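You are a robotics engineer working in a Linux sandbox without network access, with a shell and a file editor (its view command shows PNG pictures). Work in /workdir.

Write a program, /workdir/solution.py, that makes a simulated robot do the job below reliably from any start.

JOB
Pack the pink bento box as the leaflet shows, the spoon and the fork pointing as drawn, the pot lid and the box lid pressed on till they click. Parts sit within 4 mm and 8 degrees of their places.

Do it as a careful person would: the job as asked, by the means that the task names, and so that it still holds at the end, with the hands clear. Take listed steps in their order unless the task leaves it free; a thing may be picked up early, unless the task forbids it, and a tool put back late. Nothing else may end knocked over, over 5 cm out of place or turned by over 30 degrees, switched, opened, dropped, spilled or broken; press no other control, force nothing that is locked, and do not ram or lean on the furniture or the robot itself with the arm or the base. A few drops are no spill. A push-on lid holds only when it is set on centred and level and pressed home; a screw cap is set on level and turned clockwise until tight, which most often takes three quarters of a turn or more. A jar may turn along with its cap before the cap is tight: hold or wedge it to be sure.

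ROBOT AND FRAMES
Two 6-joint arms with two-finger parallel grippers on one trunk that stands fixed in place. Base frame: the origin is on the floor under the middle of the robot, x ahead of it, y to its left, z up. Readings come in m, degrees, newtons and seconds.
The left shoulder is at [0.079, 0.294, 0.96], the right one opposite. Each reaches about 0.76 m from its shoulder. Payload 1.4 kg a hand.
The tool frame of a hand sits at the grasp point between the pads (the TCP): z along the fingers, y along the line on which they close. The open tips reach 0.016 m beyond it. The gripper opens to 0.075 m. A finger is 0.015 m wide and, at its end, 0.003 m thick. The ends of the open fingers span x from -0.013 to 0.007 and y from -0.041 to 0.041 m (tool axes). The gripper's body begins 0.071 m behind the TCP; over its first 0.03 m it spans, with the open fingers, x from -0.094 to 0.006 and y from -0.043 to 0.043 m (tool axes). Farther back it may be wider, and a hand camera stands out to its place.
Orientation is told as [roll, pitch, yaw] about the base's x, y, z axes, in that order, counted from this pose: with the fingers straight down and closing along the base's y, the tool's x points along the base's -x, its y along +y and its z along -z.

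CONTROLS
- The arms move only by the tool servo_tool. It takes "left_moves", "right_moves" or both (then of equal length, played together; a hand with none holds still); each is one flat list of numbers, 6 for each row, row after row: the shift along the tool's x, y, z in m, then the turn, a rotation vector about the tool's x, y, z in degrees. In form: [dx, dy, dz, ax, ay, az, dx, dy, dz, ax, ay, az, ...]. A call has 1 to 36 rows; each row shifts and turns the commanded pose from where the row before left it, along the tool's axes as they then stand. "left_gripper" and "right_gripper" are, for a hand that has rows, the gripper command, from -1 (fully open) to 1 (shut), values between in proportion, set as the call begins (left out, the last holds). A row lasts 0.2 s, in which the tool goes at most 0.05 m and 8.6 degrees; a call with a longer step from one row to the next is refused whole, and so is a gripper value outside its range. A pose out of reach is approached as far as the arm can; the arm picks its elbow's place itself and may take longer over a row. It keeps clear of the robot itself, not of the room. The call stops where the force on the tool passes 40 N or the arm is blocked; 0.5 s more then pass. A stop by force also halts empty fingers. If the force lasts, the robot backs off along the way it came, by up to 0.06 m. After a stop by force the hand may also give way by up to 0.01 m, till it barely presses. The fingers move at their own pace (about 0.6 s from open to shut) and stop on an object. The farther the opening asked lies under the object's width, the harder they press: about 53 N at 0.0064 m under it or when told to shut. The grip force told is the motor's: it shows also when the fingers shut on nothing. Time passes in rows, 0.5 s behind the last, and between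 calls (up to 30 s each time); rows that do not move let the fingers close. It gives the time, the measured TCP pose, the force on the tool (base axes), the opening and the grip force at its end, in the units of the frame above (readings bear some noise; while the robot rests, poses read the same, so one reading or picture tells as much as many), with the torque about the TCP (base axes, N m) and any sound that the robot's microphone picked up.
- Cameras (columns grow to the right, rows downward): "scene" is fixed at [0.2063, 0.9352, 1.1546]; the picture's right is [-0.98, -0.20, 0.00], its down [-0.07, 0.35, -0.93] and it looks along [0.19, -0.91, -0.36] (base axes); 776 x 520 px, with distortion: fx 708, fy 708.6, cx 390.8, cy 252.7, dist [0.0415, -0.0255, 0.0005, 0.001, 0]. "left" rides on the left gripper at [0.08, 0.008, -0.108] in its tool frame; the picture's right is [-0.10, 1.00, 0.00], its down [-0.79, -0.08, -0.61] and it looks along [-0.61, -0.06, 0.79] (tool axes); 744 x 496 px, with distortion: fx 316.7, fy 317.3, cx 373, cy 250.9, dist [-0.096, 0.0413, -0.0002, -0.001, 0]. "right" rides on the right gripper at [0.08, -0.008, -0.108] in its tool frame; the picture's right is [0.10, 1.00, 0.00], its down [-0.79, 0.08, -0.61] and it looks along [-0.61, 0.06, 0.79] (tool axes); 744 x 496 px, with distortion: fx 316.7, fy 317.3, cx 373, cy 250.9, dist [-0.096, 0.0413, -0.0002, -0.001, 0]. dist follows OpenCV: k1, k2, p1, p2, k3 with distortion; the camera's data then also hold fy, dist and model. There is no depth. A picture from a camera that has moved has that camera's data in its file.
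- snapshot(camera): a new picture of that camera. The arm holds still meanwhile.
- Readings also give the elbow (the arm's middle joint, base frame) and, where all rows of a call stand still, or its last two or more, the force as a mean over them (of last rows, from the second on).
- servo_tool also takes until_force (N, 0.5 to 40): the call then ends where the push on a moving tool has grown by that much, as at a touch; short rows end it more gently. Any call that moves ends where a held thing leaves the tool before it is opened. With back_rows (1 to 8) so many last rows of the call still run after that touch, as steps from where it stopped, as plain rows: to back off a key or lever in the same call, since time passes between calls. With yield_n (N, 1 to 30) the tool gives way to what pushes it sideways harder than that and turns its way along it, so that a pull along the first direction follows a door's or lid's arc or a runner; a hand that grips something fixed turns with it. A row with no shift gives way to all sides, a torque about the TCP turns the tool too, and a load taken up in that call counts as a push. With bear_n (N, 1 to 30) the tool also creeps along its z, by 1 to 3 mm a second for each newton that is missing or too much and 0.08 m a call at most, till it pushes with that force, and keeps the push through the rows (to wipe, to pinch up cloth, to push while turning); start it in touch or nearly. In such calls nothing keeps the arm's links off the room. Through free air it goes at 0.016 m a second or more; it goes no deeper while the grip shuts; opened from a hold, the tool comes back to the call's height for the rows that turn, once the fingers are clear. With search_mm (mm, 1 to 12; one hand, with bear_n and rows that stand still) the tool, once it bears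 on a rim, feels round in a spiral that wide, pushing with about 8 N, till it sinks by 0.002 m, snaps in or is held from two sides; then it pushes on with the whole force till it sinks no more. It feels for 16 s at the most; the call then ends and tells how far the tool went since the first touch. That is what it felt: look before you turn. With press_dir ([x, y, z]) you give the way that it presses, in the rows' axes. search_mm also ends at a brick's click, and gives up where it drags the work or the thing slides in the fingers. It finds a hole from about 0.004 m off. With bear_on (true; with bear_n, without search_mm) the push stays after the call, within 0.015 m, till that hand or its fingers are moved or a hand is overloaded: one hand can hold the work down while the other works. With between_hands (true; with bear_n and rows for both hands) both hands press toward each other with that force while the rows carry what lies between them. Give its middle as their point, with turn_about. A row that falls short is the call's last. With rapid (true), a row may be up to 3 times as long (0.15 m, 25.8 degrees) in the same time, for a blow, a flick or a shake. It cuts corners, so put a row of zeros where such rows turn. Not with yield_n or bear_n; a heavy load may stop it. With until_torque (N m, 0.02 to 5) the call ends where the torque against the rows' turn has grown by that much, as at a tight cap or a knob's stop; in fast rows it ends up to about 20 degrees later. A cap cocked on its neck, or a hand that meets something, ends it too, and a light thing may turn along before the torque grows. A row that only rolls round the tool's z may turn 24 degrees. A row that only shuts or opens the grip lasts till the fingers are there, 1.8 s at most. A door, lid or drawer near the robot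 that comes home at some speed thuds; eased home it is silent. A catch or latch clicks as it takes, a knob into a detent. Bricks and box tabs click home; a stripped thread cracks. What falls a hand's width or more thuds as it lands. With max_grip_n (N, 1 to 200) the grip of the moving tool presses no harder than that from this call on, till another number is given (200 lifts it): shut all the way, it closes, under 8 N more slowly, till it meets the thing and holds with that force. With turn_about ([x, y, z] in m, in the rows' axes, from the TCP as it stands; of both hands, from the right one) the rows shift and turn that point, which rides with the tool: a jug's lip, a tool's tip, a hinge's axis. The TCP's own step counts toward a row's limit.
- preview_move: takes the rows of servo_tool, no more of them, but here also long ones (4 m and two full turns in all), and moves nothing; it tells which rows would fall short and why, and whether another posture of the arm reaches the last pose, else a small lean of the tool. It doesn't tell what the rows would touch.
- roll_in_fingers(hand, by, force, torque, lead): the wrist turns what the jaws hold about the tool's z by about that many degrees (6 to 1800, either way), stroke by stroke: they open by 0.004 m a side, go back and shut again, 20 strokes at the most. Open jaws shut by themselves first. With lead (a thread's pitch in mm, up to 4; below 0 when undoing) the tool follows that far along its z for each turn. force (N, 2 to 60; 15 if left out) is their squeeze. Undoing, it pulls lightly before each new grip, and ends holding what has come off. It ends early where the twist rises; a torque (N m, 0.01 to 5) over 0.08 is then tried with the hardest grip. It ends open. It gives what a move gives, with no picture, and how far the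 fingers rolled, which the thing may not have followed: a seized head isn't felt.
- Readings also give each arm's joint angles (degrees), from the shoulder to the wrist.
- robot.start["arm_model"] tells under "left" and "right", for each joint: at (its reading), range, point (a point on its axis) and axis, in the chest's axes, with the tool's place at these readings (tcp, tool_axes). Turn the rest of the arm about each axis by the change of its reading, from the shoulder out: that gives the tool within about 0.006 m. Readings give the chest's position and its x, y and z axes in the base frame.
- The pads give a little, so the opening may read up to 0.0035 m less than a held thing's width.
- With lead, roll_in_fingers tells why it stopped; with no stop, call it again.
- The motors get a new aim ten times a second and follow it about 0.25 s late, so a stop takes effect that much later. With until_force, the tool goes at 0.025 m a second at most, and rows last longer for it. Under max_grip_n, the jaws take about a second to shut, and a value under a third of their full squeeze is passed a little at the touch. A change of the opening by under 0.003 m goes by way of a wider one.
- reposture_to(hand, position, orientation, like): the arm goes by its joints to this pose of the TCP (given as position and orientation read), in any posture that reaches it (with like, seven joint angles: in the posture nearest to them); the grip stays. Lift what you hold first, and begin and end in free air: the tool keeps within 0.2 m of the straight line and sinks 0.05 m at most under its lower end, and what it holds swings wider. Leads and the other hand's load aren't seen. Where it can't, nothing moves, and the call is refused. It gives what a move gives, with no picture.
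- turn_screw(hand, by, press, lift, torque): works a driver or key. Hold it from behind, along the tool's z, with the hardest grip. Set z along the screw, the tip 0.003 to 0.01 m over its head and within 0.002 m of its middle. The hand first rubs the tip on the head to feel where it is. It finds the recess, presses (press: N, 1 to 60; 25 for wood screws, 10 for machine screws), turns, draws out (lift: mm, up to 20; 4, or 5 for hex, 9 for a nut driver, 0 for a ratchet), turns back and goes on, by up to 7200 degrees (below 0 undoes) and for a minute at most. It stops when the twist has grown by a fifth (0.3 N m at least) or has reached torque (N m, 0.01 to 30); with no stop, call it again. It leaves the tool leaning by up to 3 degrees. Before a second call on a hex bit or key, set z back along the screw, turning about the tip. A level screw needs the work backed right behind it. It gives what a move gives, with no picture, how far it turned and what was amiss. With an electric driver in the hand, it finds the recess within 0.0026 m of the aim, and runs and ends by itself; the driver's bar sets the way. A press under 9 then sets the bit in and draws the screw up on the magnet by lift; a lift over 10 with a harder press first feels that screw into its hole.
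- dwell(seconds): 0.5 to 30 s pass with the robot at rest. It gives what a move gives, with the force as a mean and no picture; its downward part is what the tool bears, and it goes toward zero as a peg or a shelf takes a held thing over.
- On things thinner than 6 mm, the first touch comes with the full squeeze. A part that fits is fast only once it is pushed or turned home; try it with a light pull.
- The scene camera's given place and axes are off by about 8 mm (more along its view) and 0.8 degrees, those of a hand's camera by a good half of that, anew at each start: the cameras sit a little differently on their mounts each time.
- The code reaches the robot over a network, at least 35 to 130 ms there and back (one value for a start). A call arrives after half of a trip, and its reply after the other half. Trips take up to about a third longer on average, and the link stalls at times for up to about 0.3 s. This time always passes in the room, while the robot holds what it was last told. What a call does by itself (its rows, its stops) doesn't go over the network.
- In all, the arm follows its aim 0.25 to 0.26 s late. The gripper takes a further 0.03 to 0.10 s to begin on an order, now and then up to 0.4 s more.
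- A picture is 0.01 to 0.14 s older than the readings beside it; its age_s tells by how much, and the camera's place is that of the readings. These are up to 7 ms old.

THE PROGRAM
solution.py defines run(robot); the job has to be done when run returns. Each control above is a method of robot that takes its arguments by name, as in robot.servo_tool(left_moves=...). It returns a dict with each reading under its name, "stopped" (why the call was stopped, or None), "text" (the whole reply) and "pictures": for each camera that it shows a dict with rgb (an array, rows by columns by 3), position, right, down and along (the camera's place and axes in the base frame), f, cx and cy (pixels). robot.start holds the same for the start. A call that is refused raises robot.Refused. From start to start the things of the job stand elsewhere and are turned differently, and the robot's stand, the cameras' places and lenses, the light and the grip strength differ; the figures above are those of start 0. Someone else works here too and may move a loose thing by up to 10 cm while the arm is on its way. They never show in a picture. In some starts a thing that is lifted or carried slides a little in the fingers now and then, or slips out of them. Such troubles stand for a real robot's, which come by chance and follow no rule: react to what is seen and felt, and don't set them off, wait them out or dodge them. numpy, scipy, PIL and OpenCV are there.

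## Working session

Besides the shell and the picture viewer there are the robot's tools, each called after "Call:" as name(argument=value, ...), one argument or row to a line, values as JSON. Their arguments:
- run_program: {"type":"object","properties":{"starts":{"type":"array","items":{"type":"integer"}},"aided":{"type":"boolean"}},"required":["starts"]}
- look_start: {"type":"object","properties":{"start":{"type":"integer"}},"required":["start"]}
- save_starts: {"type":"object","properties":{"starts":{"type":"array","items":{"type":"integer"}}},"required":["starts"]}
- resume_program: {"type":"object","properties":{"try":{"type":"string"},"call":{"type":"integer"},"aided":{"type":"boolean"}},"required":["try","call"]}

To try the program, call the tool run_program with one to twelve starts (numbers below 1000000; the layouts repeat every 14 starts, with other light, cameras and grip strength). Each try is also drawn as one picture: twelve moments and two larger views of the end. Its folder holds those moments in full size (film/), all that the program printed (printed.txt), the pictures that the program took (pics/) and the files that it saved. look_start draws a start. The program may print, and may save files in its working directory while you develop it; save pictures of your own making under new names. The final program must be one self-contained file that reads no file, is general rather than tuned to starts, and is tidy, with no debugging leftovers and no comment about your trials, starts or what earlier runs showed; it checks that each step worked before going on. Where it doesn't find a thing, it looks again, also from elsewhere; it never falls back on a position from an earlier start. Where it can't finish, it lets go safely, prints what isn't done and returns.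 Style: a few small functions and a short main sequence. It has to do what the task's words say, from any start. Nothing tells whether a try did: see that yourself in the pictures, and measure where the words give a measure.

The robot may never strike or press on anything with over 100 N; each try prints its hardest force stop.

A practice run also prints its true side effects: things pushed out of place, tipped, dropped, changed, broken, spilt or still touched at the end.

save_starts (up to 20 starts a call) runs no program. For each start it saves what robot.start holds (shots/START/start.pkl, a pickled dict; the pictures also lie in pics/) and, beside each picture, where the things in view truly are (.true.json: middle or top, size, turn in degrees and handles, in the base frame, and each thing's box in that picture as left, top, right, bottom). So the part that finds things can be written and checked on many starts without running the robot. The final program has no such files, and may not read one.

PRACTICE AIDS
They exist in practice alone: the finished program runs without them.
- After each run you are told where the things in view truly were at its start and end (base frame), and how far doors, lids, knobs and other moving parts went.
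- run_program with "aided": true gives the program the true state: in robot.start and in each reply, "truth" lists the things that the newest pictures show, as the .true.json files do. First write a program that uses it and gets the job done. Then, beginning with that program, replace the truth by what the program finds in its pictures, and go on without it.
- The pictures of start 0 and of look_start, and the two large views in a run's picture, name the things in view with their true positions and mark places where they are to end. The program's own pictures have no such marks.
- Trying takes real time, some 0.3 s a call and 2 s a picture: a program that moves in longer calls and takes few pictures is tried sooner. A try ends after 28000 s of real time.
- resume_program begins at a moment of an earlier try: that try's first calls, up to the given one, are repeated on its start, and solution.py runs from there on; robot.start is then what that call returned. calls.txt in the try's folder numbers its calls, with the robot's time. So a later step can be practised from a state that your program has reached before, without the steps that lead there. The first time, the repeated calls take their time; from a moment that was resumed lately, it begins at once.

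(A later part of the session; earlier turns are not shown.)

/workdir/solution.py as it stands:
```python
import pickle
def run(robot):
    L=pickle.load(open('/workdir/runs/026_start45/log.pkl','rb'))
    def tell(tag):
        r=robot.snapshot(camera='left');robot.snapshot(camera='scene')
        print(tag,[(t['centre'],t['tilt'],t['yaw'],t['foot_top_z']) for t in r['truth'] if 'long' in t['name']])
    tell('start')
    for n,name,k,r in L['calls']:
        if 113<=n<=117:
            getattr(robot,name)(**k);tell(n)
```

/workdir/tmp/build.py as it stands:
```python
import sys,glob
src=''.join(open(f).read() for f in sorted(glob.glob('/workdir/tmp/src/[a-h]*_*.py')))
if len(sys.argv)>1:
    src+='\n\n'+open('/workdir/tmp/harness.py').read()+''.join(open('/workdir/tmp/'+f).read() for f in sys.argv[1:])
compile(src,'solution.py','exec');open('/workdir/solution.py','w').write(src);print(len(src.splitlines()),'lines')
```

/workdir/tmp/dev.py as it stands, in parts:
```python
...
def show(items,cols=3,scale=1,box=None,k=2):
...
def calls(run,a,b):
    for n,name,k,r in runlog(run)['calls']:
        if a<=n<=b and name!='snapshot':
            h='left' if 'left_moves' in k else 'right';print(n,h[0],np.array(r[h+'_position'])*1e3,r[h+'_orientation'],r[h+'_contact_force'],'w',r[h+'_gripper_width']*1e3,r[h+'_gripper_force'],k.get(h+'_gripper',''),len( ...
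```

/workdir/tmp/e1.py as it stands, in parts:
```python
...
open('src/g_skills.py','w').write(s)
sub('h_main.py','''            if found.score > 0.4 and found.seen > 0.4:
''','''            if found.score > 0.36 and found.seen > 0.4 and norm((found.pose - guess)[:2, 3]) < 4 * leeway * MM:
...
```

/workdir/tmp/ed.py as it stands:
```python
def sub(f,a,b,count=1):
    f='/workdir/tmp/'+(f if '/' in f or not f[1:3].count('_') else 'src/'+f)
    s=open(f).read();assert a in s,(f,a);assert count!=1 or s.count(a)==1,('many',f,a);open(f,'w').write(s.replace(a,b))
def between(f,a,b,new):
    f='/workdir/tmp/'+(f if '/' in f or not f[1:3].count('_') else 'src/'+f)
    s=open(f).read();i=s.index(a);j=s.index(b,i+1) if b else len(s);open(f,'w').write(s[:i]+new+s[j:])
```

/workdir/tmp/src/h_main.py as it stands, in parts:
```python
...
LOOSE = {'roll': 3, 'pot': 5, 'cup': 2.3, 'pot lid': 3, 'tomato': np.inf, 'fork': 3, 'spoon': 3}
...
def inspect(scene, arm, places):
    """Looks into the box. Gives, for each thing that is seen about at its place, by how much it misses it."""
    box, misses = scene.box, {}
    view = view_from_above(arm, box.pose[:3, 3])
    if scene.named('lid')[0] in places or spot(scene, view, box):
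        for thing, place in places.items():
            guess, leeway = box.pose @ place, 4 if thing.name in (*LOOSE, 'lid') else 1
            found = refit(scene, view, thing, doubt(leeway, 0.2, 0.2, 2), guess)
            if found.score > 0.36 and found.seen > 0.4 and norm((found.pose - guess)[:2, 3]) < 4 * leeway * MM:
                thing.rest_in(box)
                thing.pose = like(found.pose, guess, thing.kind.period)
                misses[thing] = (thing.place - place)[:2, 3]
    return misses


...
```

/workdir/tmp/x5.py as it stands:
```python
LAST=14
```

```bash
cd /workdir/tmp && python - <<'E'
from ed import *
sub('h_main.py','''            guess, leeway = box.pose @ place, 4 if thing.name in (*LOOSE, 'lid') else 1
''','''            guess, (leeway, enough) = box.pose @ place, (4, 0.3) if thing.name in (*LOOSE, 'lid') else (1, 0.42)
''')
sub('h_main.py','found.score > 0.36','found.score > enough')
E
export OMP_NUM_THREADS=1 OPENBLAS_NUM_THREADS=1; cat t2.py; (timeout 500 python t2.py 3 5 > o1.txt 2>&1 &  timeout 500 python t2.py 9 12 > o2.txt 2>&1; wait); cut -c1-1200 o1.txt o2.txt
```

```text
from dev import *
PL=[('long divider',frame(z=.003,yaw=90)),('short divider',frame(.0433,0,.003))]+[('roll',frame(x*MM,y*MM,.004)) for x in(-22.4,-63.4) for y in(27.4,-27.4)]+[('pot',frame(.0433,.0283,.004)),('cup',frame(.0433,-.0283,.004)),('pot lid',frame(.0433,.0283,.018)),('tomato',frame(.0433,-.0283,.020)),('deck',frame(z=.039)),('fork',frame(0,-.03,.042)),('spoon',frame(0,.03,.042)),('lid',frame(z=.05))]
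def d(sc,th,pose,w):
    if w.turn is None: return 'none'
    tool=pose@w.turn@w.grasp;hand=apply(tool,hand_points(w.opening,w.width))
    return f"{w.cost:4.1f} {angles_of(tool).round().astype(int)} w{w.width*1e3:.0f}+{(w.opening-w.width)*1e3:.0f} x{w.grasp[0,3]*1e3:.0f} tw{yaw_of(w.turn) if th.kind.period else 0:.0f} sl{w.arm.posture(tool).slack:.0f} b{w.arm.posture(tool).bend:.0f} rm{gap(sc.solids(pose[:3,3],.2,th),hand).min()*1e3:.0f}"
for s in map(int,sys.argv[1:]):
    sc=truth_scene(s);t0=T0=time.time();box=sc.box
    P=free_pose(sc,box,[180,165,195],STATION,[t for t in sc.things if t.name in LOOSE]);print('layout',s,'box to',P[:2,3],round(yaw_of(P)),round(time.time()-t0))
    done=[]
    for name,pl in [('box',None)]+PL:
        th=[t for t in sc.named(name) if t not in done][0];goal=P if pl is None else box.pose@pl
        for k in range(3):
            t0=time.time();m,stop=plan(sc,th,goal,'place' if pl is not None else 'stop');g=goal if stop is None else stop
            if m.cost>4.5 or name=='roll' and s==8 or stop is not None or k: print(f"  {name} {m.pick.arm.name[0]} | {d(sc,th,th.pose,m.pick)} | {d(sc,th,g,m.place)} | {'' if stop is None else (stop[:2,3],round(yaw_of(stop)))} {time.time()-t0:.0f}s",flush=True)
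            th.pose=g
            if stop is None: break
        done.append(th)
    print('  total',round(time.time()-T0))
layout 3 box to [ 0.42 -0.05] 180 0
  long divider l | 12.8 [-49  35   7] w3+52 x-34 tw50 sl13 b29 rm18 |  4.1 [-90  35   0] w3+22 x-34 tw0 sl32 b78 rm1 |  4s
  roll l |  0.5 [-18  35   0] w34+22 x-7 tw0 sl61 b77 rm24 |  5.4 [20 35  0] w34+6 x-7 tw0 sl24 b52 rm1 |  5s
  fork r |  6.0 [21 35  0] w14+14 x7 tw0 sl14 b30 rm1 |  2.9 [ 0 35  0] w14+6 x7 tw0 sl25 b93 rm2 |  6s
  total 45
layout 5 box to [ 0.45 -0.05] 180 0
  short divider l |  8.8 [-80  45   7] w3+28 x-8 tw10 sl13 b29 rm13 |  7.8 [ 0 45  0] w3+14 x-8 tw180 sl13 b85 rm3 |  1s
  roll r |  2.6 [ 2 30  8] w35+22 x-6 tw0 sl42 b112 rm3 |  2.2 [10 30  8] w35+6 x-6 tw0 sl35 b84 rm3 |  9s
  roll l |  1.0 [-46  35  -8] w35+22 x-7 tw0 sl58 b77 rm50 |  4.4 [-10  35  -8] w35+6 x-7 tw0 sl26 b52 rm3 |  5s
  roll l |  0.5 [-34  35   0] w34+22 x-7 tw0 sl59 b78 rm33 |  6.6 [20 35  0] w34+6 x-7 tw0 sl24 b40 rm1 |  6s
  cup l |  1.7 [-5 45  0] w44+22 x-8 tw0 sl26 b42 rm10 |  1.2 [-100   45    0] w44+6 x-8 tw0 sl40 b100 rm12 | (array([0.37, 0.03]), 0) 4s
  cup r |  0.4 [110  25   0] w44+22 x-5 tw0 sl25 b75 rm6 |  1.3 [100  25   0] w44+6 x-5 tw0 sl34 b80 rm4 |  3s
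  tomato l |  2.0 [-3 45  0] w27+22 x-8 tw0 sl18 b34 rm18 |  1.2 [ 0 45  0] w27+3 x-8 tw0 sl42 b116 rm24 | (array([0.47, 0.15]), 0) 3s
  tomato l |  0.0 [ 0 20  0] w27+22 x-4 tw0 sl47 b87 rm34 |  2.9 [-70  20   0] w27+3 x-4 tw0 sl26 b70 rm1 |  2s
  total 61
layout 9 box to [ 0.42 -0.05] 180 0
  roll l |  1.9 [ 5 45  0] w34+22 x-8 tw0 sl19 b35 rm26 |  1.2 [-80  45   0] w34+6 x-8 tw0 sl43 b108 rm24 | (array([0.42, 0.15]), 0) 7s
  roll r |  1.1 [50 30  8] w35+22 x-6 tw0 sl19 b50 rm20 |  2.5 [10 30  8] w35+6 x-6 tw0 sl35 b83 rm3 |  4s
  total 54
layout 12 box to [ 0.41 -0.01] 180 0
  pot l | 33.3 [ 1 56  0] w32+22 x-10 tw0 sl4 b20 rm-2 |  2.5 [20 56  0] w32+6 x-10 tw0 sl30 b127 rm18 | (array([0.41, 0.16]), 0) 4s
  pot l |  0.1 [ 0 25  0] w32+22 x-5 tw0 sl44 b109 rm20 |  1.1 [-90  25   0] w32+6 x-5 tw0 sl23 b81 rm4 |  3s
  total 48
```

```bash
cd /workdir/tmp && python build.py x5.py
```

```text
1625 lines
```

Call:
run_program(
  starts=[49,50,51,52,53,54,55,59,61],
  aided=true,
)

```text
start 49: the program ran to its end; ended at 885 s after 561 calls; force stops 0; side effects: none; picture: runs/029_start49/film.png
truly, at the start (base frame, m): pink bento box middle [0.563, -0.043, 0.774], turned 75.0 degrees; long white divider middle [0.432, 0.059, 0.763], turned 56.0 degrees; short teal divider middle [0.586, 0.167, 0.767], turned -90.0 degrees; rice roll middle [0.356, 0.413, 0.759], turned 62.0 degrees; rice roll middle [0.549, 0.165, 0.763], turned -174.0 degrees; rice roll middle [0.479, 0.248, 0.763], turned -78.0 degrees; rice roll middle [0.516, 0.322, 0.763], turned -36.0 degrees; yellow fluted cup middle [0.713, 0.322, 0.756], turned -153.0 degrees; cherry tomato middle [0.428, 0.253, 0.761], turned 104.0 degrees; white sauce pot middle [0.303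, 0.291, 0.755], turned -156.0 degrees; cream cutlery deck middle [0.398, -0.267, 0.757], turned -90.0 degrees; blue baby spoon middle [0.344, -0.457, 0.751], turned -176.0 degrees; orange baby fork middle [0.544, -0.393, 0.755], turned -180.0 degrees; green pot lid middle [0.676, 0.237, 0.753], turned -60.0 degrees; teal bento lid middle [0.544, -0.267, 0.762], turned -90.0 degrees; blue tray middle [0.471, 0.235, 0.752], turned -90.0 degrees
truly, at the end (base frame, m): pink bento box middle [0.399, -0.079, 0.774], turned 180.0 degrees; cream cutlery deck middle [0.4, -0.078, 0.793], turned 179.0 degrees; blue baby spoon middle [0.4, -0.107, 0.795], turned 179.0 degrees; orange baby fork middle [0.399, -0.049, 0.795], turned 179.0 degrees; teal bento lid middle [0.399, -0.079, 0.809], turned -180.0 degrees; yellow tray middle [0.471, -0.295, 0.751], turned -90.0 degrees; blue tray middle [0.471, 0.235, 0.752], turned -90.0 degrees

start 50: the program ran to its end; ended at 1044 s after 672 calls; force stops 1, the hardest at 40 N; side effects: none; picture: runs/029_start50/film.png
truly, at the start (base frame, m): pink bento box middle [0.372, -0.049, 0.774], turned 90.0 degrees; long white divider middle [0.634, 0.257, 0.763], turned -147.0 degrees; short teal divider middle [0.536, 0.167, 0.767], turned -90.0 degrees; rice roll middle [0.469, 0.144, 0.763], turned 160.0 degrees; rice roll middle [0.52, 0.08, 0.759], turned 78.0 degrees; rice roll middle [0.272, 0.066, 0.759], turned -39.0 degrees; rice roll middle [0.669, 0.352, 0.759], turned -8.0 degrees; yellow fluted cup middle [0.481, 0.448, 0.756], turned -83.0 degrees; cherry tomato middle [0.374, 0.08, 0.757], turned -175.0 degrees; white sauce pot middle [0.402, 0.427, 0.755], turned 144.0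 degrees; cream cutlery deck middle [0.348, -0.267, 0.757], turned -90.0 degrees; blue baby spoon middle [0.348, -0.393, 0.755], turned -180.0 degrees; orange baby fork middle [0.246, -0.396, 0.751], turned -81.0 degrees; green pot lid middle [0.231, 0.219, 0.753], turned -125.0 degrees; teal bento lid middle [0.494, -0.267, 0.762], turned -90.0 degrees; blue tray middle [0.421, 0.235, 0.752], turned -90.0 degrees
truly, at the end (base frame, m): pink bento box middle [0.396, 0.003, 0.774], turned -180.0 degrees; long white divider middle [0.396, 0.003, 0.767], turned 90.0 degrees; short teal divider middle [0.353, 0.003, 0.767], turned 1.0 degrees; rice roll middle [0.459, -0.025, 0.763], turned 147.0 degrees; rice roll middle [0.417, 0.03, 0.763], turned 152.0 degrees; rice roll middle [0.418, -0.024, 0.763], turned 45.0 degrees; rice roll middle [0.458, 0.029, 0.763], turned 20.0 degrees; yellow fluted cup middle [0.352, 0.03, 0.76], turned -112.0 degrees; cherry tomato middle [0.353, 0.03, 0.764], turned -64.0 degrees; white sauce pot middle [0.352, -0.025, 0.759], turned 55.0 degrees; cream cutlery deck middle [0.397, 0.003, 0.793], turned -180.0 degrees; blue baby spoon middle [0.397, -0.026, 0.795], turned -179.0 degrees; orange baby fork middle [0.396, 0.034, 0.795], turned -179.0 degrees; green pot lid middle [0.352, -0.025, 0.772], turned 177.0 degrees; teal bento lid middle [0.396, 0.003, 0.809], turned -179.0 degrees; yellow tray middle [0.421, -0.295, 0.751], turned -90.0 degrees

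start 51: the program ran to its end; ended at 1089 s after 714 calls; force stops 1, the hardest at 40 N; side effects: none; picture: runs/029_start51/film.png
truly, at the start (base frame, m): pink bento box middle [0.537, -0.069, 0.774], turned 16.0 degrees; long white divider middle [0.453, 0.201, 0.767], turned 53.0 degrees; short teal divider middle [0.586, 0.117, 0.767], turned -90.0 degrees; rice roll middle [0.413, 0.389, 0.759], turned 159.0 degrees; rice roll middle [0.719, 0.302, 0.759], turned 15.0 degrees; rice roll middle [0.533, 0.221, 0.763], turned 88.0 degrees; rice roll middle [0.477, 0.109, 0.763], turned -51.0 degrees; yellow fluted cup middle [0.328, -0.141, 0.756], turned 13.0 degrees; cherry tomato middle [0.34, 0.379, 0.757], turned 33.0 degrees; white sauce pot middle [0.473, 0.401, 0.755], turned 159.0 degrees; cream cutlery deck middle [0.407, -0.289, 0.757], turned -93.0 degrees; blue baby spoon middle [0.401, -0.415, 0.755], turned 178.0 degrees; orange baby fork middle [0.547, -0.422, 0.755], turned 178.0 degrees; green pot lid middle [0.358, -0.005, 0.753], turned 117.0 degrees; teal bento lid middle [0.553, -0.296, 0.762], turned -93.0 degrees; blue tray middle [0.471, 0.185, 0.752], turned -90.0 degrees
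truly, at the end (base frame, m): pink bento box middle [0.423, -0.069, 0.774], turned 178.0 degrees; long white divider middle [0.422, -0.069, 0.767], turned -92.0 degrees; short teal divider middle [0.38, -0.067, 0.767], turned -1.0 degrees; rice roll middle [0.486, -0.096, 0.763], turned 63.0 degrees; rice roll middle [0.488, -0.043, 0.763], turned 32.0 degrees; rice roll middle [0.444, -0.045, 0.763], turned 98.0 degrees; rice roll middle [0.445, -0.096, 0.763], turned -66.0 degrees; yellow fluted cup middle [0.379, -0.042, 0.76], turned 44.0 degrees; cherry tomato middle [0.38, -0.042, 0.764], turned -128.0 degrees; white sauce pot middle [0.377, -0.097, 0.759], turned 69.0 degrees; cream cutlery deck middle [0.423, -0.07, 0.793], turned -2.0 degrees; blue baby spoon middle [0.421, -0.099, 0.795], turned 179.0 degrees; orange baby fork middle [0.423, -0.039, 0.795], turned 179.0 degrees; green pot lid middle [0.377, -0.097, 0.772], turned 143.0 degrees; teal bento lid middle [0.423, -0.069, 0.809], turned 179.0 degrees; yellow tray middle [0.479, -0.32, 0.751], turned -93.0 degrees

start 52: the program ran to its end; ended at 884 s after 600 calls; force stops 0; side effects: none; picture: runs/029_start52/film.png
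truly, at the start (base frame, m): pink bento box middle [0.487, 0.012, 0.774], turned -93.0 degrees; long white divider middle [0.465, 0.261, 0.767], turned -48.0 degrees; short teal divider middle [0.586, 0.217, 0.767], turned -90.0 degrees; rice roll middle [0.347, 0.445, 0.759], turned -116.0 degrees; rice roll middle [0.359, 0.043, 0.759], turned 5.0 degrees; rice roll middle [0.635, 0.453, 0.759], turned -117.0 degrees; rice roll middle [0.526, 0.394, 0.763], turned 128.0 degrees; yellow fluted cup middle [0.301, 0.231, 0.756], turned 40.0 degrees; cherry tomato middle [0.584, 0.111, 0.757], turned -108.0 degrees; white sauce pot middle [0.377, 0.335, 0.759], turned 4.0 degrees; cream cutlery deck middle [0.4, -0.216, 0.757], turned -87.0 degrees; blue baby spoon middle [0.407, -0.342, 0.755], turned -177.0 degrees; orange baby fork middle [0.553, -0.334, 0.755], turned -177.0 degrees; green pot lid middle [0.315, -0.029, 0.753], turned 176.0 degrees; teal bento lid middle [0.546, -0.208, 0.762], turned -87.0 degrees; blue tray middle [0.471, 0.285, 0.752], turned -90.0 degrees
truly, at the end (base frame, m): pink bento box middle [0.404, -0.006, 0.774], turned -179.0 degrees; cream cutlery deck middle [0.405, -0.006, 0.793], turned -179.0 degrees; blue baby spoon middle [0.404, -0.036, 0.795], turned -179.0 degrees; orange baby fork middle [0.404, 0.024, 0.795], turned -179.0 degrees; teal bento lid middle [0.404, -0.006, 0.809], turned -178.0 degrees; blue tray middle [0.471, 0.285, 0.752], turned -90.0 degrees; yellow tray middle [0.474, -0.24, 0.751], turned -87.0 degrees

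start 53: the program ran to its end; ended at 918 s after 581 calls; force stops 0; side effects: none; picture: runs/029_start53/film.png
truly, at the start (base frame, m): pink bento box middle [0.427, -0.011, 0.774], turned -91.0 degrees; long white divider middle [0.61, 0.256, 0.763], turned -132.0 degrees; short teal divider middle [0.536, 0.167, 0.767], turned -90.0 degrees; rice roll middle [0.249, 0.238, 0.759], turned -2.0 degrees; rice roll middle [0.275, 0.058, 0.759], turned 51.0 degrees; rice roll middle [0.46, 0.339, 0.763], turned -98.0 degrees; rice roll middle [0.504, 0.424, 0.759], turned 96.0 degrees; yellow fluted cup middle [0.282, -0.048, 0.756], turned -89.0 degrees; cherry tomato middle [0.467, 0.244, 0.761], turned -159.0 degrees; white sauce pot middle [0.488, 0.191, 0.759], turned -8.0 degrees; cream cutlery deck middle [0.364, -0.247, 0.757], turned -90.0 degrees; blue baby spoon middle [0.364, -0.373, 0.755], turned -180.0 degrees; orange baby fork middle [0.51, -0.373, 0.755], turned -180.0 degrees; green pot lid middle [0.301, 0.204, 0.757], turned -170.0 degrees; teal bento lid middle [0.51, -0.247, 0.762], turned -90.0 degrees; blue tray middle [0.421, 0.235, 0.752], turned -90.0 degrees
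truly, at the end (base frame, m): pink bento box middle [0.391, -0.005, 0.774], turned -179.0 degrees; long white divider middle [0.391, -0.005, 0.767], turned 91.0 degrees; short teal divider middle [0.348, -0.005, 0.767], turned 1.0 degrees; rice roll middle [0.411, 0.021, 0.763], turned 109.0 degrees; rice roll middle [0.414, -0.031, 0.763], turned 104.0 degrees; rice roll middle [0.456, -0.033, 0.763], turned -177.0 degrees; rice roll middle [0.453, 0.023, 0.763], turned 107.0 degrees; yellow fluted cup middle [0.349, 0.022, 0.76], turned -59.0 degrees; cherry tomato middle [0.347, 0.023, 0.764], turned 93.0 degrees; white sauce pot middle [0.348, -0.035, 0.759], turned -106.0 degrees; cream cutlery deck middle [0.392, -0.004, 0.793], turned -179.0 degrees; blue baby spoon middle [0.391, -0.034, 0.795], turned -178.0 degrees; orange baby fork middle [0.391, 0.026, 0.795], turned -179.0 degrees; green pot lid middle [0.348, -0.035, 0.772], turned 60.0 degrees; teal bento lid middle [0.391, -0.005, 0.809], turned -179.0 degrees; yellow tray middle [0.437, -0.275, 0.751], turned -90.0 degrees

start 54: the program ran to its end; ended at 776 s after 509 calls; force stops 0; side effects: none; picture: runs/029_start54/film.png
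truly, at the start (base frame, m): pink bento box middle [0.472, -0.02, 0.774], turned -177.0 degrees; long white divider middle [0.679, 0.217, 0.763], turned 158.0 degrees; short teal divider middle [0.571, 0.161, 0.767], turned -91.0 degrees; rice roll middle [0.418, 0.185, 0.763], turned -157.0 degrees; rice roll middle [0.482, 0.136, 0.763], turned 5.0 degrees; rice roll middle [0.555, 0.34, 0.763], turned -172.0 degrees; rice roll middle [0.456, 0.301, 0.763], turned -156.0 degrees; yellow fluted cup middle [0.618, -0.087, 0.756], turned -138.0 degrees; cherry tomato middle [0.494, 0.196, 0.761], turned -121.0 degrees; white sauce pot middle [0.773, 0.289, 0.755], turned -49.0 degrees; cream cutlery deck middle [0.409, -0.243, 0.757], turned -90.0 degrees; blue baby spoon middle [0.408, -0.369, 0.755], turned 180.0 degrees; orange baby fork middle [0.554, -0.37, 0.755], turned 180.0 degrees; green pot lid middle [0.36, 0.311, 0.757], turned 13.0 degrees; teal bento lid middle [0.555, -0.244, 0.762], turned -90.0 degrees; blue tray middle [0.457, 0.231, 0.752], turned -91.0 degrees
truly, at the end (base frame, m): pink bento box middle [0.408, -0.009, 0.774], turned -180.0 degrees; long white divider middle [0.408, -0.009, 0.767], turned 90.0 degrees; short teal divider middle [0.364, -0.009, 0.767], turned 0.0 degrees; rice roll middle [0.43, 0.019, 0.763], turned -144.0 degrees; rice roll middle [0.428, -0.035, 0.763], turned -5.0 degrees; rice roll middle [0.469, 0.02, 0.763], turned -116.0 degrees; rice roll middle [0.47, -0.038, 0.763], turned -167.0 degrees; yellow fluted cup middle [0.365, 0.019, 0.76], turned -60.0 degrees; cherry tomato middle [0.363, 0.019, 0.764], turned 129.0 degrees; white sauce pot middle [0.363, -0.036, 0.759], turned -135.0 degrees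; cream cutlery deck middle [0.408, -0.009, 0.793], turned -180.0 degrees; blue baby spoon middle [0.408, -0.04, 0.795], turned -180.0 degrees; orange baby fork middle [0.408, 0.021, 0.795], turned -180.0 degrees; green pot lid middle [0.363, -0.036, 0.772], turned 9.0 degrees; teal bento lid middle [0.408, -0.009, 0.809], turned -179.0 degrees; blue tray middle [0.457, 0.231, 0.752], turned -91.0 degrees

start 55: the program ran to its end; ended at 948 s after 639 calls; force stops 0; side effects: none; picture: runs/029_start55/film.png
truly, at the start (base frame, m): pink bento box middle [0.422, 0.026, 0.774], turned -83.0 degrees; long white divider middle [0.601, 0.452, 0.763], turned 152.0 degrees; short teal divider middle [0.536, 0.217, 0.767], turned -90.0 degrees; rice roll middle [0.387, 0.464, 0.759], turned 159.0 degrees; rice roll middle [0.348, 0.393, 0.763], turned -73.0 degrees; rice roll middle [0.251, 0.196, 0.759], turned -48.0 degrees; rice roll middle [0.473, 0.317, 0.763], turned 8.0 degrees; yellow fluted cup middle [0.288, 0.039, 0.756], turned -121.0 degrees; cherry tomato middle [0.53, 0.064, 0.757], turned -35.0 degrees; white sauce pot middle [0.507, 0.383, 0.759], turned 22.0 degrees; cream cutlery deck middle [0.341, -0.196, 0.757], turned -88.0 degrees; blue baby spoon middle [0.336, -0.387, 0.751], turned 1.0 degrees; orange baby fork middle [0.492, -0.316, 0.755], turned -178.0 degrees; green pot lid middle [0.482, 0.255, 0.757], turned 175.0 degrees; teal bento lid middle [0.487, -0.19, 0.762], turned -88.0 degrees; blue tray middle [0.421, 0.285, 0.752], turned -90.0 degrees
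truly, at the end (base frame, m): pink bento box middle [0.39, 0.003, 0.774], turned -180.0 degrees; cream cutlery deck middle [0.391, 0.002, 0.793], turned -180.0 degrees; blue baby spoon middle [0.389, -0.027, 0.795], turned -180.0 degrees; orange baby fork middle [0.391, 0.033, 0.795], turned -179.0 degrees; teal bento lid middle [0.39, 0.003, 0.809], turned -180.0 degrees; blue tray middle [0.421, 0.285, 0.752], turned -90.0 degrees; yellow tray middle [0.415, -0.221, 0.751], turned -88.0 degrees

start 59: the program ran to its end; ended at 912 s after 535 calls; force stops 0; side effects: none; picture: runs/029_start59/film.png
truly, at the start (base frame, m): pink bento box middle [0.501, -0.09, 0.774], turned 147.0 degrees; long white divider middle [0.669, 0.192, 0.763], turned -99.0 degrees; short teal divider middle [0.586, 0.117, 0.767], turned -90.0 degrees; rice roll middle [0.506, 0.292, 0.763], turned -135.0 degrees; rice roll middle [0.568, 0.394, 0.759], turned 82.0 degrees; rice roll middle [0.506, 0.161, 0.763], turned 174.0 degrees; rice roll middle [0.322, 0.362, 0.759], turned 5.0 degrees; yellow fluted cup middle [0.534, 0.088, 0.76], turned -55.0 degrees; cherry tomato middle [0.341, -0.141, 0.757], turned 115.0 degrees; white sauce pot middle [0.495, 0.371, 0.755], turned -154.0 degrees; cream cutlery deck middle [0.398, -0.317, 0.757], turned -90.0 degrees; blue baby spoon middle [0.398, -0.443, 0.755], turned -180.0 degrees; orange baby fork middle [0.634, -0.481, 0.751], turned -159.0 degrees; green pot lid middle [0.405, 0.364, 0.753], turned -154.0 degrees; teal bento lid middle [0.544, -0.317, 0.762], turned -90.0 degrees; yellow tray middle [0.471, -0.345, 0.751], turned -90.0 degrees
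truly, at the end (base frame, m): pink bento box middle [0.407, -0.054, 0.774], turned -179.0 degrees; long white divider middle [0.408, -0.054, 0.767], turned -89.0 degrees; short teal divider middle [0.364, -0.055, 0.767], turned 1.0 degrees; rice roll middle [0.429, -0.027, 0.763], turned -119.0 degrees; rice roll middle [0.471, -0.028, 0.763], turned 102.0 degrees; rice roll middle [0.43, -0.08, 0.763], turned 170.0 degrees; rice roll middle [0.471, -0.081, 0.763], turned 44.0 degrees; yellow fluted cup middle [0.363, -0.028, 0.76], turned -80.0 degrees; cherry tomato middle [0.363, -0.03, 0.764], turned 151.0 degrees; white sauce pot middle [0.364, -0.085, 0.759], turned 117.0 degrees; cream cutlery deck middle [0.408, -0.054, 0.793], turned 1.0 degrees; blue baby spoon middle [0.398, -0.443, 0.755], turned -180.0 degrees; orange baby fork middle [0.634, -0.481, 0.751], turned -159.0 degrees; green pot lid middle [0.364, -0.085, 0.772], turned 117.0 degrees; teal bento lid middle [0.544, -0.317, 0.762], turned -90.0 degrees; yellow tray middle [0.471, -0.345, 0.751], turned -90.0 degrees

start 61: the program ran to its end; ended at 1086 s after 689 calls; force stops 0; side effects: none; picture: runs/029_start61/film.png
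truly, at the start (base frame, m): pink bento box middle [0.577, -0.098, 0.774], turned 85.0 degrees; long white divider middle [0.473, 0.227, 0.767], turned 98.0 degrees; short teal divider middle [0.636, 0.117, 0.767], turned -90.0 degrees; rice roll middle [0.417, -0.123, 0.759], turned -88.0 degrees; rice roll middle [0.55, 0.379, 0.759], turned -174.0 degrees; rice roll middle [0.538, 0.192, 0.763], turned 104.0 degrees; rice roll middle [0.401, 0.279, 0.763], turned -15.0 degrees; yellow fluted cup middle [0.697, 0.175, 0.756], turned -135.0 degrees; cherry tomato middle [0.72, 0.257, 0.757], turned -133.0 degrees; white sauce pot middle [0.344, 0.075, 0.755], turned 170.0 degrees; cream cutlery deck middle [0.448, -0.317, 0.757], turned -90.0 degrees; blue baby spoon middle [0.448, -0.443, 0.755], turned -180.0 degrees; orange baby fork middle [0.594, -0.443, 0.755], turned -180.0 degrees; green pot lid middle [0.501, 0.071, 0.758], turned -69.0 degrees; teal bento lid middle [0.594, -0.317, 0.762], turned -90.0 degrees; yellow tray middle [0.521, -0.345, 0.751], turned -90.0 degrees
truly, at the end (base frame, m): pink bento box middle [0.441, -0.059, 0.774], turned -177.0 degrees; long white divider middle [0.442, -0.06, 0.767], turned -87.0 degrees; short teal divider middle [0.399, -0.062, 0.767], turned 3.0 degrees; rice roll middle [0.463, -0.032, 0.763], turned -1.0 degrees; rice roll middle [0.505, -0.03, 0.763], turned -152.0 degrees; rice roll middle [0.465, -0.085, 0.763], turned 101.0 degrees; rice roll middle [0.506, -0.085, 0.763], turned -10.0 degrees; yellow fluted cup middle [0.394, -0.033, 0.76], turned -71.0 degrees; cherry tomato middle [0.399, -0.032, 0.764], turned -122.0 degrees; white sauce pot middle [0.4, -0.089, 0.759], turned 51.0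 degrees; cream cutlery deck middle [0.442, -0.059, 0.793], turned 3.0 degrees; orange baby fork middle [0.44, -0.029, 0.795], turned -177.0 degrees; green pot lid middle [0.4, -0.089, 0.772], turned -42.0 degrees; teal bento lid middle [0.441, -0.059, 0.809], turned 3.0 degrees; yellow tray middle [0.521, -0.345, 0.751], turned -90.0 degrees; blue tray middle [0.512, 0.18, 0.752], turned -84.0 degrees
```

```bash
cd /workdir/tmp && python rep.py 029
```

```text
# 029_start49 S18;long [1.0 1.0] yaw -1.0;[110] !! stopped in row 13 (left hand): the arm was blocked; the comma;short [0.7 -0.2];roll [1.9 -0.8];roll [0.8 2.0];roll [-0.1 0.5];!roll lost;roll [-1.6 -0.6];stop;pot [0.7 -1.3];stop;cup [0.7 0.3];pot lid [0.7 -2.3 1.0];tomato [0.7 -0.7];ALL 2.4 2.8 0.8 1.7 2.4 0.8 2.4 1.0;deck [0.0 -1.0];fork [1.0 1.0 0.5];spoon [-1.0 -1.0 0.5];lid [0.0 0.0 1.0]; step 14  call 559 t=881 cpu=188
# 029_start50 S18 leaflet 160/-0;long [0.0 1.0];short [-0.3 1.0] yaw 1.0;2x(!roll lost);roll [0.4 -0.4];roll [1.9 -1.2];roll [0.9 0.7];roll [0.9 0.5];2x(>roll);pot [0.7 -0.3];>roll;SLID432;cup [1.7 0.3];stop;pot lid [1.7 -1.3 1.0];tomato [-0.3 0.3];ALL 2.0 2.5 1.5 1.5 2.1 1.7 2.1 0.4;deck [-1.0 -1.0];stop;[569] !! stopped in row 2 (right hand): the force on the tool passed i;fork [0.0 -2.0 0.5] yaw 1.0;spoon [0.0 -2.0 0.5] yaw 1.0;lid [0.0 0.0 1.0] yaw 1.0; step 14  call 670 t=1039 cpu=235
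# 029_start51 S18;long [-1.0 1.0];short [-0.3 0.2] yaw -1.0;>roll;[221] !! stopped in row 2 (right hand): the force on the tool passed i;>roll;roll [-0.1 1.5];roll [3.3 0.7];roll [-0.0 -1.7];3x(>roll);!roll lost;2x(>roll);roll [0.3 -0.8];pot [0.8 -0.7];cup [1.7 1.9];pot lid [1.7 0.3 1.0];tomato [0.7 1.8];ALL 1.2 3.5 2.6 1.1 1.7 2.5 1.7 1.9;!deck slipped out;[593] !! stopped in row 3 (right hand): the held thing left the tool; ;deck [-0.0 1.0];fork [1.0 1.0 0.5] yaw 1.0;spoon [0.9 1.1 0.5] yaw 1.0;lid [0.0 0.0 1.0] yaw 1.0; step 14  call 712 t=1085 cpu=241
# 029_start52 S18;!pot lid lost;long [-1.0 1.0];short [0.7 0.2];roll [0.9 -0.0];roll [1.4 -0.9];>roll;roll [-0.2 -1.3];roll [-0.1 0.5];pot [0.2 0.9];cup [1.2 0.5];pot lid [1.2 0.9 1.0];tomato [-0.8 0.6];ALL 0.9 2.2 1.3 0.5 1.5 1.3 1.5 1.0;deck [0.0 0.0];!fork does not slip in;>fork;fork [0.5 -0.0 0.5];spoon [1.5 -1.0 0.5];lid [0.0 0.0 1.0] yaw 1.0; step 14  call 598 t=880 cpu=202
# 029_start53 S18;!cup lost;long [-1.0 1.0];short [0.7 -0.0];roll [0.4 -1.4];roll [2.4 1.4];roll [-0.6 1.6];roll [2.4 1.4];pot [0.7 0.7];>cup;>roll;>cup;cup [-0.8 0.6];pot lid [1.2 0.9 1.0];tomato [1.2 -0.5];ALL 1.3 2.6 2.7 1.7 1.5 1.0 1.5 1.3;deck [-1.0 0.0];fork [0.4 -2.0 0.5];spoon [0.5 -2.0 0.5] yaw 1.0;lid [0.0 0.0 1.0]; step 14  call 579 t=914 cpu=197
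# 029_start54 S18, pot 6;long [0.0 0.0];short [0.7 -0.8] yaw -1.0;roll [1.9 -1.0];roll [-0.1 -0.2];roll [0.9 0.7];roll [1.9 -0.5];stop;SLID255;pot [3.2 -1.1];SLID317;cup [-0.8 0.6];pot lid [0.2 -1.1 1.0];tomato [1.2 0.5];ALL 2.1 0.9 1.1 2.0 1.1 1.0 1.1 1.3;deck [-1.0 0.0];fork [-1.0 -1.0 0.5] yaw 1.0;spoon [-1.0 1.0 0.5];lid [0.0 0.0 1.0] yaw 1.0; step 14  call 507 t=772 cpu=181
# 029_start55 S18, roll 9, roll 6;!long divider does not slip in;long [0.0 0.0];!short divider does not slip in;short [0.7 0.0];>roll;roll [0.9 -1.8];roll [0.9 -3.0];roll [0.9 0.5];roll [1.9 -1.7];pot [4.2 0.5];cup [2.2 2.1];pot lid [1.7 -1.3 1.0];tomato [-2.3 -0.7];ALL 1.5 2.1 0.7 2.1 0.8 0.8 0.8 2.4;deck [-1.0 1.0];2x(>fork);fork [-1.0 -1.0 0.5];stop;spoon [2.0 -1.0 0.5];lid [0.0 0.0 1.0]; step 14  call 637 t=944 cpu=221
# 029_start59 S18;stop;long [0.0 0.0];!short divider lost;short [0.7 0.0] yaw -1.0;SLID219;roll [0.4 -1.4];roll [0.4 0.4];roll [1.4 0.6];roll [0.9 1.5];pot [-0.8 -1.0];cup [0.2 1.5];pot lid [0.8 1.2 1.0];tomato [0.8 2.7];ALL 0.7 1.2 1.8 3.6 1.4 0.8 1.4 2.8;deck [-1.0 0.0];2x(!fork lost;stop);2x(!fork lost);3x(stop;!fork lost);!fork lost;Trouble: the fork could not be brought to its place; step 11 fork call 466 t=722 cpu=158
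# 029_start61 S18;long [0.0 -1.0] yaw 1.0;short [-0.3 0.0] yaw -1.0;roll [-1.6 0.6];2x(>roll);roll [-0.1 1.0];!roll lost;roll [-0.1 0.5];>roll;roll [-1.1 0.5];pot [0.2 -1.1];stop;cup [0.2 0.5];pot lid [0.2 -2.1 1.0];2x(>cup);SLID542;tomato [-1.3 -0.2];ALL 1.6 1.3 1.1 1.7 1.5 2.7 1.5 1.3;deck [0.1 1.0] yaw -1.0;>fork;fork [-0.6 -0.0 0.5] yaw -1.0;spoon [0.6 0.0 0.5];lid [0.0 0.0 1.0]; step 14  call 687 t=1082 cpu=227
```

```bash
cd /workdir && awk "/== step 11 /,/FAIL/" runs/029_start59/log.txt | cut -c1-170 | head -30; echo; grep -B7 -A4 "\[569\] !!" runs/029_start50/log.txt | cut -c1-260;  echo; grep -B5 -A8 "\[221\] !!" runs/029_start51/log.txt | cut -c1-260; echo; grep -B3 -A5 "\[110\] !!" runs/029_start49/log.txt | cut -c1-330
```

```text
== step 11 fork call 466 t=722 cpu=158
  plan fork right 8.3 [ 622. -484.  765.   21.   35.    0.] b27 -> 2.8 [399. -24. 809.   1.  35.   1.] b95 
   [469] fit fork 0.49/0.89 moved [3.1 3.4 2.9 0.1 -0.2 -0.6] true [8.4 2.3 2.9 0.1 -0.2 -0.4] tilt 0
   [469] fit fork 0.50/0.89 moved [4.5 0.4 3.0 0.1 -0.2 2.6] true [8.6 2.3 3.0 0.1 -0.2 -0.4] tilt 0
   [469] fit fork 0.26/1.00 moved [-0.2 -2.4 -6.7 -0.0 0.4 2.5] true [-8.5 5.1 -6.7 -0.7 -0.0 179.5] tilt 0
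   [469] fit fork 0.34/0.59 moved [-6.0 1.2 6.0 -0.1 -0.1 -3.2] true [41.0 2.5 6.0 0.2 -0.1 179.8] tilt 0
   [473] fit fork 0.38/0.94 moved [-5.7 2.1 -3.9 -0.1 -0.6 -0.1] true [2.7 4.5 -1.0 -0.0 -0.8 -0.4] tilt 0
   [473] fit fork 0.24/0.91 moved [2.2 -1.6 6.4 -0.0 -0.2 1.9] true [23.5 6.9 9.3 -0.0 -0.2 -1.1] tilt 0
   [473] fit fork 0.14/0.91 moved [-2.1 3.8 -3.9 -0.1 -0.2 6.3] true [2.4 8.0 -0.9 0.3 -0.2 177.3] tilt 0
   [473] fit fork 0.15/0.77 moved [7.1 -0.6 0.3 0.0 0.1 -3.0] true [-46.9 20.8 3.2 -0.2 0.1 168.0] tilt 0
Trying again: the fork is not where it was.
   [477] fit fork 0.54/1.00 moved [-4.0 -2.6 -0.3 -0.0 0.2 1.9] true [4.4 -0.3 -0.3 -0.0 0.2 1.6] tilt 0
   [477] fit fork 0.43/0.98 moved [-3.5 -0.7 -0.9 0.1 -0.0 1.5] true [3.9 -0.3 -0.9 0.0 0.1 178.6] tilt 0
   [477] fit fork 0.53/1.00 moved [-0.8 2.3 -0.8 -0.1 0.1 4.2] true [3.4 0.1 -0.8 -0.1 0.1 1.2] tilt 0
   [477] fit fork 0.24/0.97 moved [-3.9 2.0 -1.0 -0.1 -0.1 5.9] true [44.2 0.6 -1.0 -0.1 -0.1 2.9] tilt 0
  plan fork right 6.2 [ 652. -473.  763.   23.   45.    0.] b32 -> 1.2 [ 422. -317.  767.  -45.   45.    0.] b121 STOP
   [479] fit fork 0.39/0.67 moved [-3.9 3.3 -1.7 0.1 -0.2 -1.9] true [0.5 2.9 -1.7 0.1 -0.2 -0.3] tilt 0
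   [479] fit fork 0.39/0.67 moved [-2.8 0.2 -1.7 0.1 -0.2 2.7] true [0.3 2.9 -1.7 0.1 -0.2 -0.3] tilt 0
   [479] fit fork 0.28/0.49 moved [-7.9 3.6 -1.8 0.0 0.1 -0.1] true [3.4 2.3 -1.8 0.1 -0.0 -177.1] tilt 0
   [479] fit fork 0.13/0.94 moved [2.7 1.5 -1.4 -0.0 -0.1 -2.7] true [-36.5 7.1 -1.4 -0.0 -0.1 -5.7] tilt 0
Trying again: the fork is not where it was.
   [482] fit fork 0.51/1.00 moved [1.5 1.4 -0.6 -0.1 0.3 -0.5] true [5.9 1.2 -0.6 -0.1 0.3 1.0] tilt 0
   [482] fit fork 0.42/1.00 moved [-4.2 -2.7 -1.4 0.1 0.0 1.3] true [5.9 1.2 -1.4 -0.0 0.2 178.3] tilt 0
   [482] fit fork 0.51/1.00 moved [-4.8 1.5 -0.8 -0.1 0.2 3.7] true [5.9 1.4 -0.8 -0.1 0.2 0.7] tilt 0
   [482] fit fork 0.27/0.96 moved [-2.4 5.1 -0.6 -0.1 -0.1 6.3] true [50.8 1.7 -0.6 -0.1 -0.1 3.3] tilt 0
  plan fork right 7.6 [ 588. -501.  765.   22.   30.    0.] b34 -> 0.3 [ 374. -269.  769.  -45.   30.    0.] b120 STOP
   [485] fit fork 0.43/1.00 moved [-4.2 1.2 -1.5 -0.0 -0.4 -1.3] true [1.6 2.4 -1.5 -0.0 -0.4 -0.3] tilt 0
   [485] fit fork 0.43/1.00 moved [-1.9 0.1 -1.2 -0.0 -0.5 2.6] true [1.9 2.5 -1.2 -0.0 -0.5 -0.4] tilt 0
   [485] fit fork 0.34/1.00 moved [2.6 -2.9 -4.0 -0.0 0.2 3.3] true [1.4 5.3 -4.0 0.3 0.0 -179.8] tilt 0
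   [485] fit fork 0.19/0.88 moved [5.5 5.8 1.2 0.0 0.0 5.6] true [-55.3 9.4 1.2 -0.0 0.0 170.6] tilt 0

== step 11 fork call 561 t=874 cpu=207
  plan fork right 2.3 [ 243. -395.  764.  -82.   10.    0.] b134 -> 0.3 [ 385. -263.  768.  -90.   10.    0.] b104 STOP
   [564] fit fork 0.59/1.00 moved [2.1 3.9 -5.6 0.2 -0.5 0.5] true [2.3 0.8 -5.6 0.2 -0.5 -0.0] tilt 0
   [564] fit fork 0.33/1.00 moved [-5.3 1.9 2.5 0.0 0.1 1.4] true [-0.1 0.5 2.5 0.1 -0.1 -175.6] tilt 0
   [564] fit fork 0.60/1.00 moved [0.1 -0.1 -6.1 0.2 -0.3 -3.0] true [2.7 0.8 -6.1 0.2 -0.3 0.0] tilt 0
   [564] fit fork 0.12/0.70 moved [-3.2 9.8 -0.4 -0.0 -0.0 6.9] true [68.2 -7.4 -0.4 -0.0 0.0 -26.1] tilt 0
   [568] fit fork 0.61/1.00 moved [1.6 1.2 -0.7 0.1 -0.2 0.4] true [3.9 2.0 -6.3 0.3 -0.7 0.4] tilt 0
   [569] !! stopped in row 2 (right hand): the force on the tool passed its limit at 40 N (the readings are from after the stop); the commanded pose is now the measured one stopped in row 2 (right hand): the force on the tool passed its limit at 40 N (the read
   [571] gripped w 13.3 slid [-1.2 0.0 5.3 0.0 -0.5 0.0]
   [575] look 0.73,0.77,0.77/0.78 [-0.3 0.4 -1.6 -0.2 0.4 -0.3] true [0.1 1.7 -4.4 -0.2 0.7 0.1] tilt 1 off [-0.3 -0.1 30.6 0.7 0.2 0.1] F [1.7 -0.1 0.8] w 13.2
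   [576] go z25.0 x0.0 off [-0.3 -0.0 24.3 -0.1 0.1 -0.3] F [-0.1 -0.5 1.0] w 13.2
   [577] go z25.0 x0.0 off [0.6 -0.4 24.7 0.0 -0.1 0.1] F [0.9 0.5 -0.9] w 13.2

   [210] fit box 0.84/0.93 moved [0.4 0.5 -0.4 0.3 0.2 -0.1] true [1.9 1.8 -0.8 0.6 -0.1 0.0] tilt 0
   [210] INSPECT l roll 0.56/0.70 [3.0 -0.8]=[3.4 -1.4 0.0]
  SHIFT roll [3.0 -0.8]
   [213] fit box 0.98/0.54 moved [-0.3 -1.2 1.5 0.1 -0.1 0.1] true [1.6 0.6 0.6 0.7 -0.2 0.2] tilt 0
   [219] fit box 0.94/0.45 moved [-0.6 -0.5 -0.1 -1.4 -0.3 -0.1] true [1.0 0.1 0.5 -0.7 -0.5 0.0] tilt 1
   [221] !! stopped in row 2 (right hand): the force on the tool passed its limit at 40 N (the readings are from after the stop); the commanded pose is now the measured one stopped in row 2 (right hand): the force on the tool passed its limit at 40 N (the read
   [222] gripped w 33.2 slid [5.1 0.0 -16.2 0.0 2.0 -0.0]
   [223] go z5.0 x1.9 y-5.5 off [3.2 -4.4 1.8 0.4 -0.5 -0.1] F [-0.3 -0.2 -1.6] w 33.2
   [224] fit box 0.88/0.25 moved [-3.6 2.9 0.4 0.5 0.3 -1.5] true [4.4 0.0 0.9 -0.2 -0.2 -0.5] tilt 0
   [224] look 0.18,0.16,0.25/0.43 [0.0 0.0 0.0 -0.0 -0.0 -0.0] true [5.0 -5.7 0.8] yaw 0.0 tilt 6 off [6.2 -7.7 1.1 -0.1 -0.8 1.4] F [-0.3 -0.2 -1.6] w 33.2
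   [225] go z4.0 off [1.4 -0.9 2.8 -0.3 -0.5 0.2] F [2.1 1.1 -0.5] w 33.2
   [226] goT z2.0 off [-0.0 -1.2 2.6 -0.1 0.1 0.2] F [1.1 1.3 0.6] w 33.2
   [227] goT z2.0 off [1.2 0.8 2.4 0.2 -0.3 0.0] F [-0.2 -0.5 -0.1] w 33.2
   [228] go z6.0 off [2.4 0.6 3.2 0.3 -0.5 -0.0] F [1.1 0.5 -1.0] w 33.2

   [101] fit short divider 0.89/1.00 moved [-0.0 -8.7 0.0 0.2 -0.0 0.4] true [-2.2 -10.6 -1.2 0.1 0.0 -0.3] tilt 0
   [105] fit short divider 0.70/1.00 moved [0.0 3.5 -0.0 0.8 0.0 -0.1] true [-2.2 -7.1 -1.2 0.9 0.0 -0.4] tilt 0
   [108] gripped w 2.2 slid [0.9 0.0 -0.9 0.0 0.0 0.0]
   [110] !! stopped in row 13 (left hand): the arm was blocked; the commanded pose is now the measured one stopped in row 13 (left hand): the arm was blocked; the commanded pose is now the measured one
   [112] fit box 0.95/0.83 moved [-1.5 0.2 2.7 0.8 0.1 -0.2] true [0.0 0.8 2.6 0.6 -0.1 -0.9] tilt 0
   [112] look 0.76,0.76,0.76/0.66 [1.8 -0.6 1.2 2.1 -0.7 1.3] true [-6.3 -0.4 67.0] yaw -1.0 tilt 1 off [-7.9 1.1 68.6 0.7 1.2 -2.1] F [-0.7 1.4 0.1] w 2.2
   [113] go z64.0 x-9.0 off [-7.1 -1.5 62.9 -0.3 -0.1 -0.1] F [-1.6 3.4 -0.5] w 2.2
   [114] go z58.0 x-9.0 off [-10.2 2.8 62.0 0.5 0.5 -0.1] F [0.3 -0.1 0.1] w 2.2
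   [115] go z46.0 x-9.0 off [-8.9 1.0 46.6 0.3 0.3 -0.1] F [1.3 -0.2 1.0] w 2.2
```

```bash
cd /workdir/tmp && cat > q6.py <<'E'
from dev import *
calls('029_start51',216,223);calls('029_start49',106,111);calls('029_start50',566,571)
show([('029_start59',469),('029_start59',477),('029_start50',568),('029_start49',101),('029_start49',105),('029_start51',219)],3,1.2,(120,60,640,440),k=1)
E
OMP_NUM_THREADS=1 python q6.py; grep -B6 "\[101\] fit" ../runs/029_start49/log.txt | cut -c1-200;  grep -A2 "SHIFT roll \[3.0" ../runs/029_start51/log.txt | cut -c1-200
```

```text
216 r [421.9 -96.5 811.6] [-12.5, -21.2, -4.5] [-0.6, -0.1, 6.5] w 48.800000000000004 0.8  1 
217 r [422.5 -96.9 810.1] [-13.4, -21.8, -4.0] [-5.7, 0.5, 15.9] w 49.5 1.8  2 
218 r [422.6 -97.8 809.9] [-13.7, -21.9, -3.9] [-4.8, 0.1, 16.7] w 49.5 1.8  1 
220 r [422.8 -98.3 808.8] [-14.0, -21.7, -2.9] [-9.8, -0.1, 28.7] w 49.8 3.3  2 
221 r [435.8 -94.3 765.2] [-11.3, -22.7, -5.2] [-0.7, -0.2, 0.0] w 48.9 0.1  2 stopped in row 2 (right hand): the force on the tool passed its limit at 40 N (the readings are from after the stop); the commanded pose is now the measured one
222 r [436.1 -93.9 765.1] [-11.0, -22.7, -5.4] [-1.1, 0.2, -0.2] w 33.2 12.4 1.0 2 
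223 r [435.1 -94.8 767.1] [-11.5, -22.2, -5.3] [-0.3, -0.2, -1.6] w 33.2 13.3  2 
106 l [595.5 162.5 801.1] [4.8, -24.4, -92.3] [-4.0, -0.5, 0.1] w 24.7 0.0  2 
107 l [591.9 161.4 791.4] [4.0, -24.3, -92.3] [-6.0, 0.4, 0.0] w 24.7 0.1  2 
108 l [593.3 161.9 797.3] [4.3, -24.3, -92.3] [-4.1, 0.6, -0.4] w 2.2 35.2 1.0 2 
109 l [597.7 161.8 824.4] [5.9, -24.6, -93.0] [-4.8, 1.1, -0.9] w 2.2 35.4  3 
110 l [586.2 164.3 799.1] [1.9, -24.0, -91.1] [5.7, -1.2, 0.4] w 2.2 35.0  19 stopped in row 13 (left hand): the arm was blocked; the commanded pose is now the measured one
111 l [351.8 -96.4 867.1] [-2.9, -28.9, -0.5] [-0.7, 1.4, 0.1] w 2.2 34.6  28 
566 r [ 247.5 -391.4  776.3] [-0.8, -8.0, -82.6] [0.1, 0.4, 1.8] w 27.599999999999998 0.0  2 
567 r [ 248.1 -390.7  764.7] [-1.0, -8.2, -82.4] [-0.3, -0.4, 1.1] w 27.599999999999998 0.0  2 
569 r [ 246.9 -390.4  761.1] [-1.4, -7.7, -82.4] [-0.2, -0.1, 1.3] w 27.599999999999998 0.1  2 stopped in row 2 (right hand): the force on the tool passed its limit at 40 N (the readings are from after the stop); the commanded pose is now the measured one
570 r [ 246.8 -390.6  760.9] [-1.4, -7.7, -81.9] [-1.2, 0.7, 13.4] w 27.599999999999998 0.4  2 
571 r [ 246.5 -390.9  760.9] [-1.5, -7.7, -81.5] [-2.3, 1.6, 13.6] w 13.299999999999999 21.3 1.0 2 
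   [93] fit box 0.91/0.93 moved [1.8 0.4 -0.9 0.4 0.0 -0.1] true [1.5 0.6 -0.1 -0.2 -0.1 -0.7] tilt 0
   [93] INSPECT r long divider 0.54/0.87 [0.2 1.4]=[1.0 1.0 0.0]
  END long divider [1.0 1.0 0.0] yaw -1.0 tilt 0
== step 1 short divider call 92 t=160 cpu=105
  plan short divider left 1.8 [589. 172. 788. -90.  25.   0.] b30 -> 1.7 [350. -79. 788.  -2.  25.   0.] b71 
   [96] fit short divider 1.00/0.80 moved [-2.2 0.9 -1.2 -0.1 0.0 -0.2] true [-2.1 -1.9 -1.2 -0.1 0.0 -0.7] tilt 0
   [101] fit short divider 0.89/1.00 moved [-0.0 -8.7 0.0 0.2 -0.0 0.4] true [-2.2 -10.6 -1.2 0.1 0.0 -0.3] tilt 0
  SHIFT roll [3.0 -0.8]
   [213] fit box 0.98/0.54 moved [-0.3 -1.2 1.5 0.1 -0.1 0.1] true [1.6 0.6 0.6 0.7 -0.2 0.2] tilt 0
   [219] fit box 0.94/0.45 moved [-0.6 -0.5 -0.1 -1.4 -0.3 -0.1] true [1.0 0.1 0.5 -0.7 -0.5 0.0] tilt 1
```

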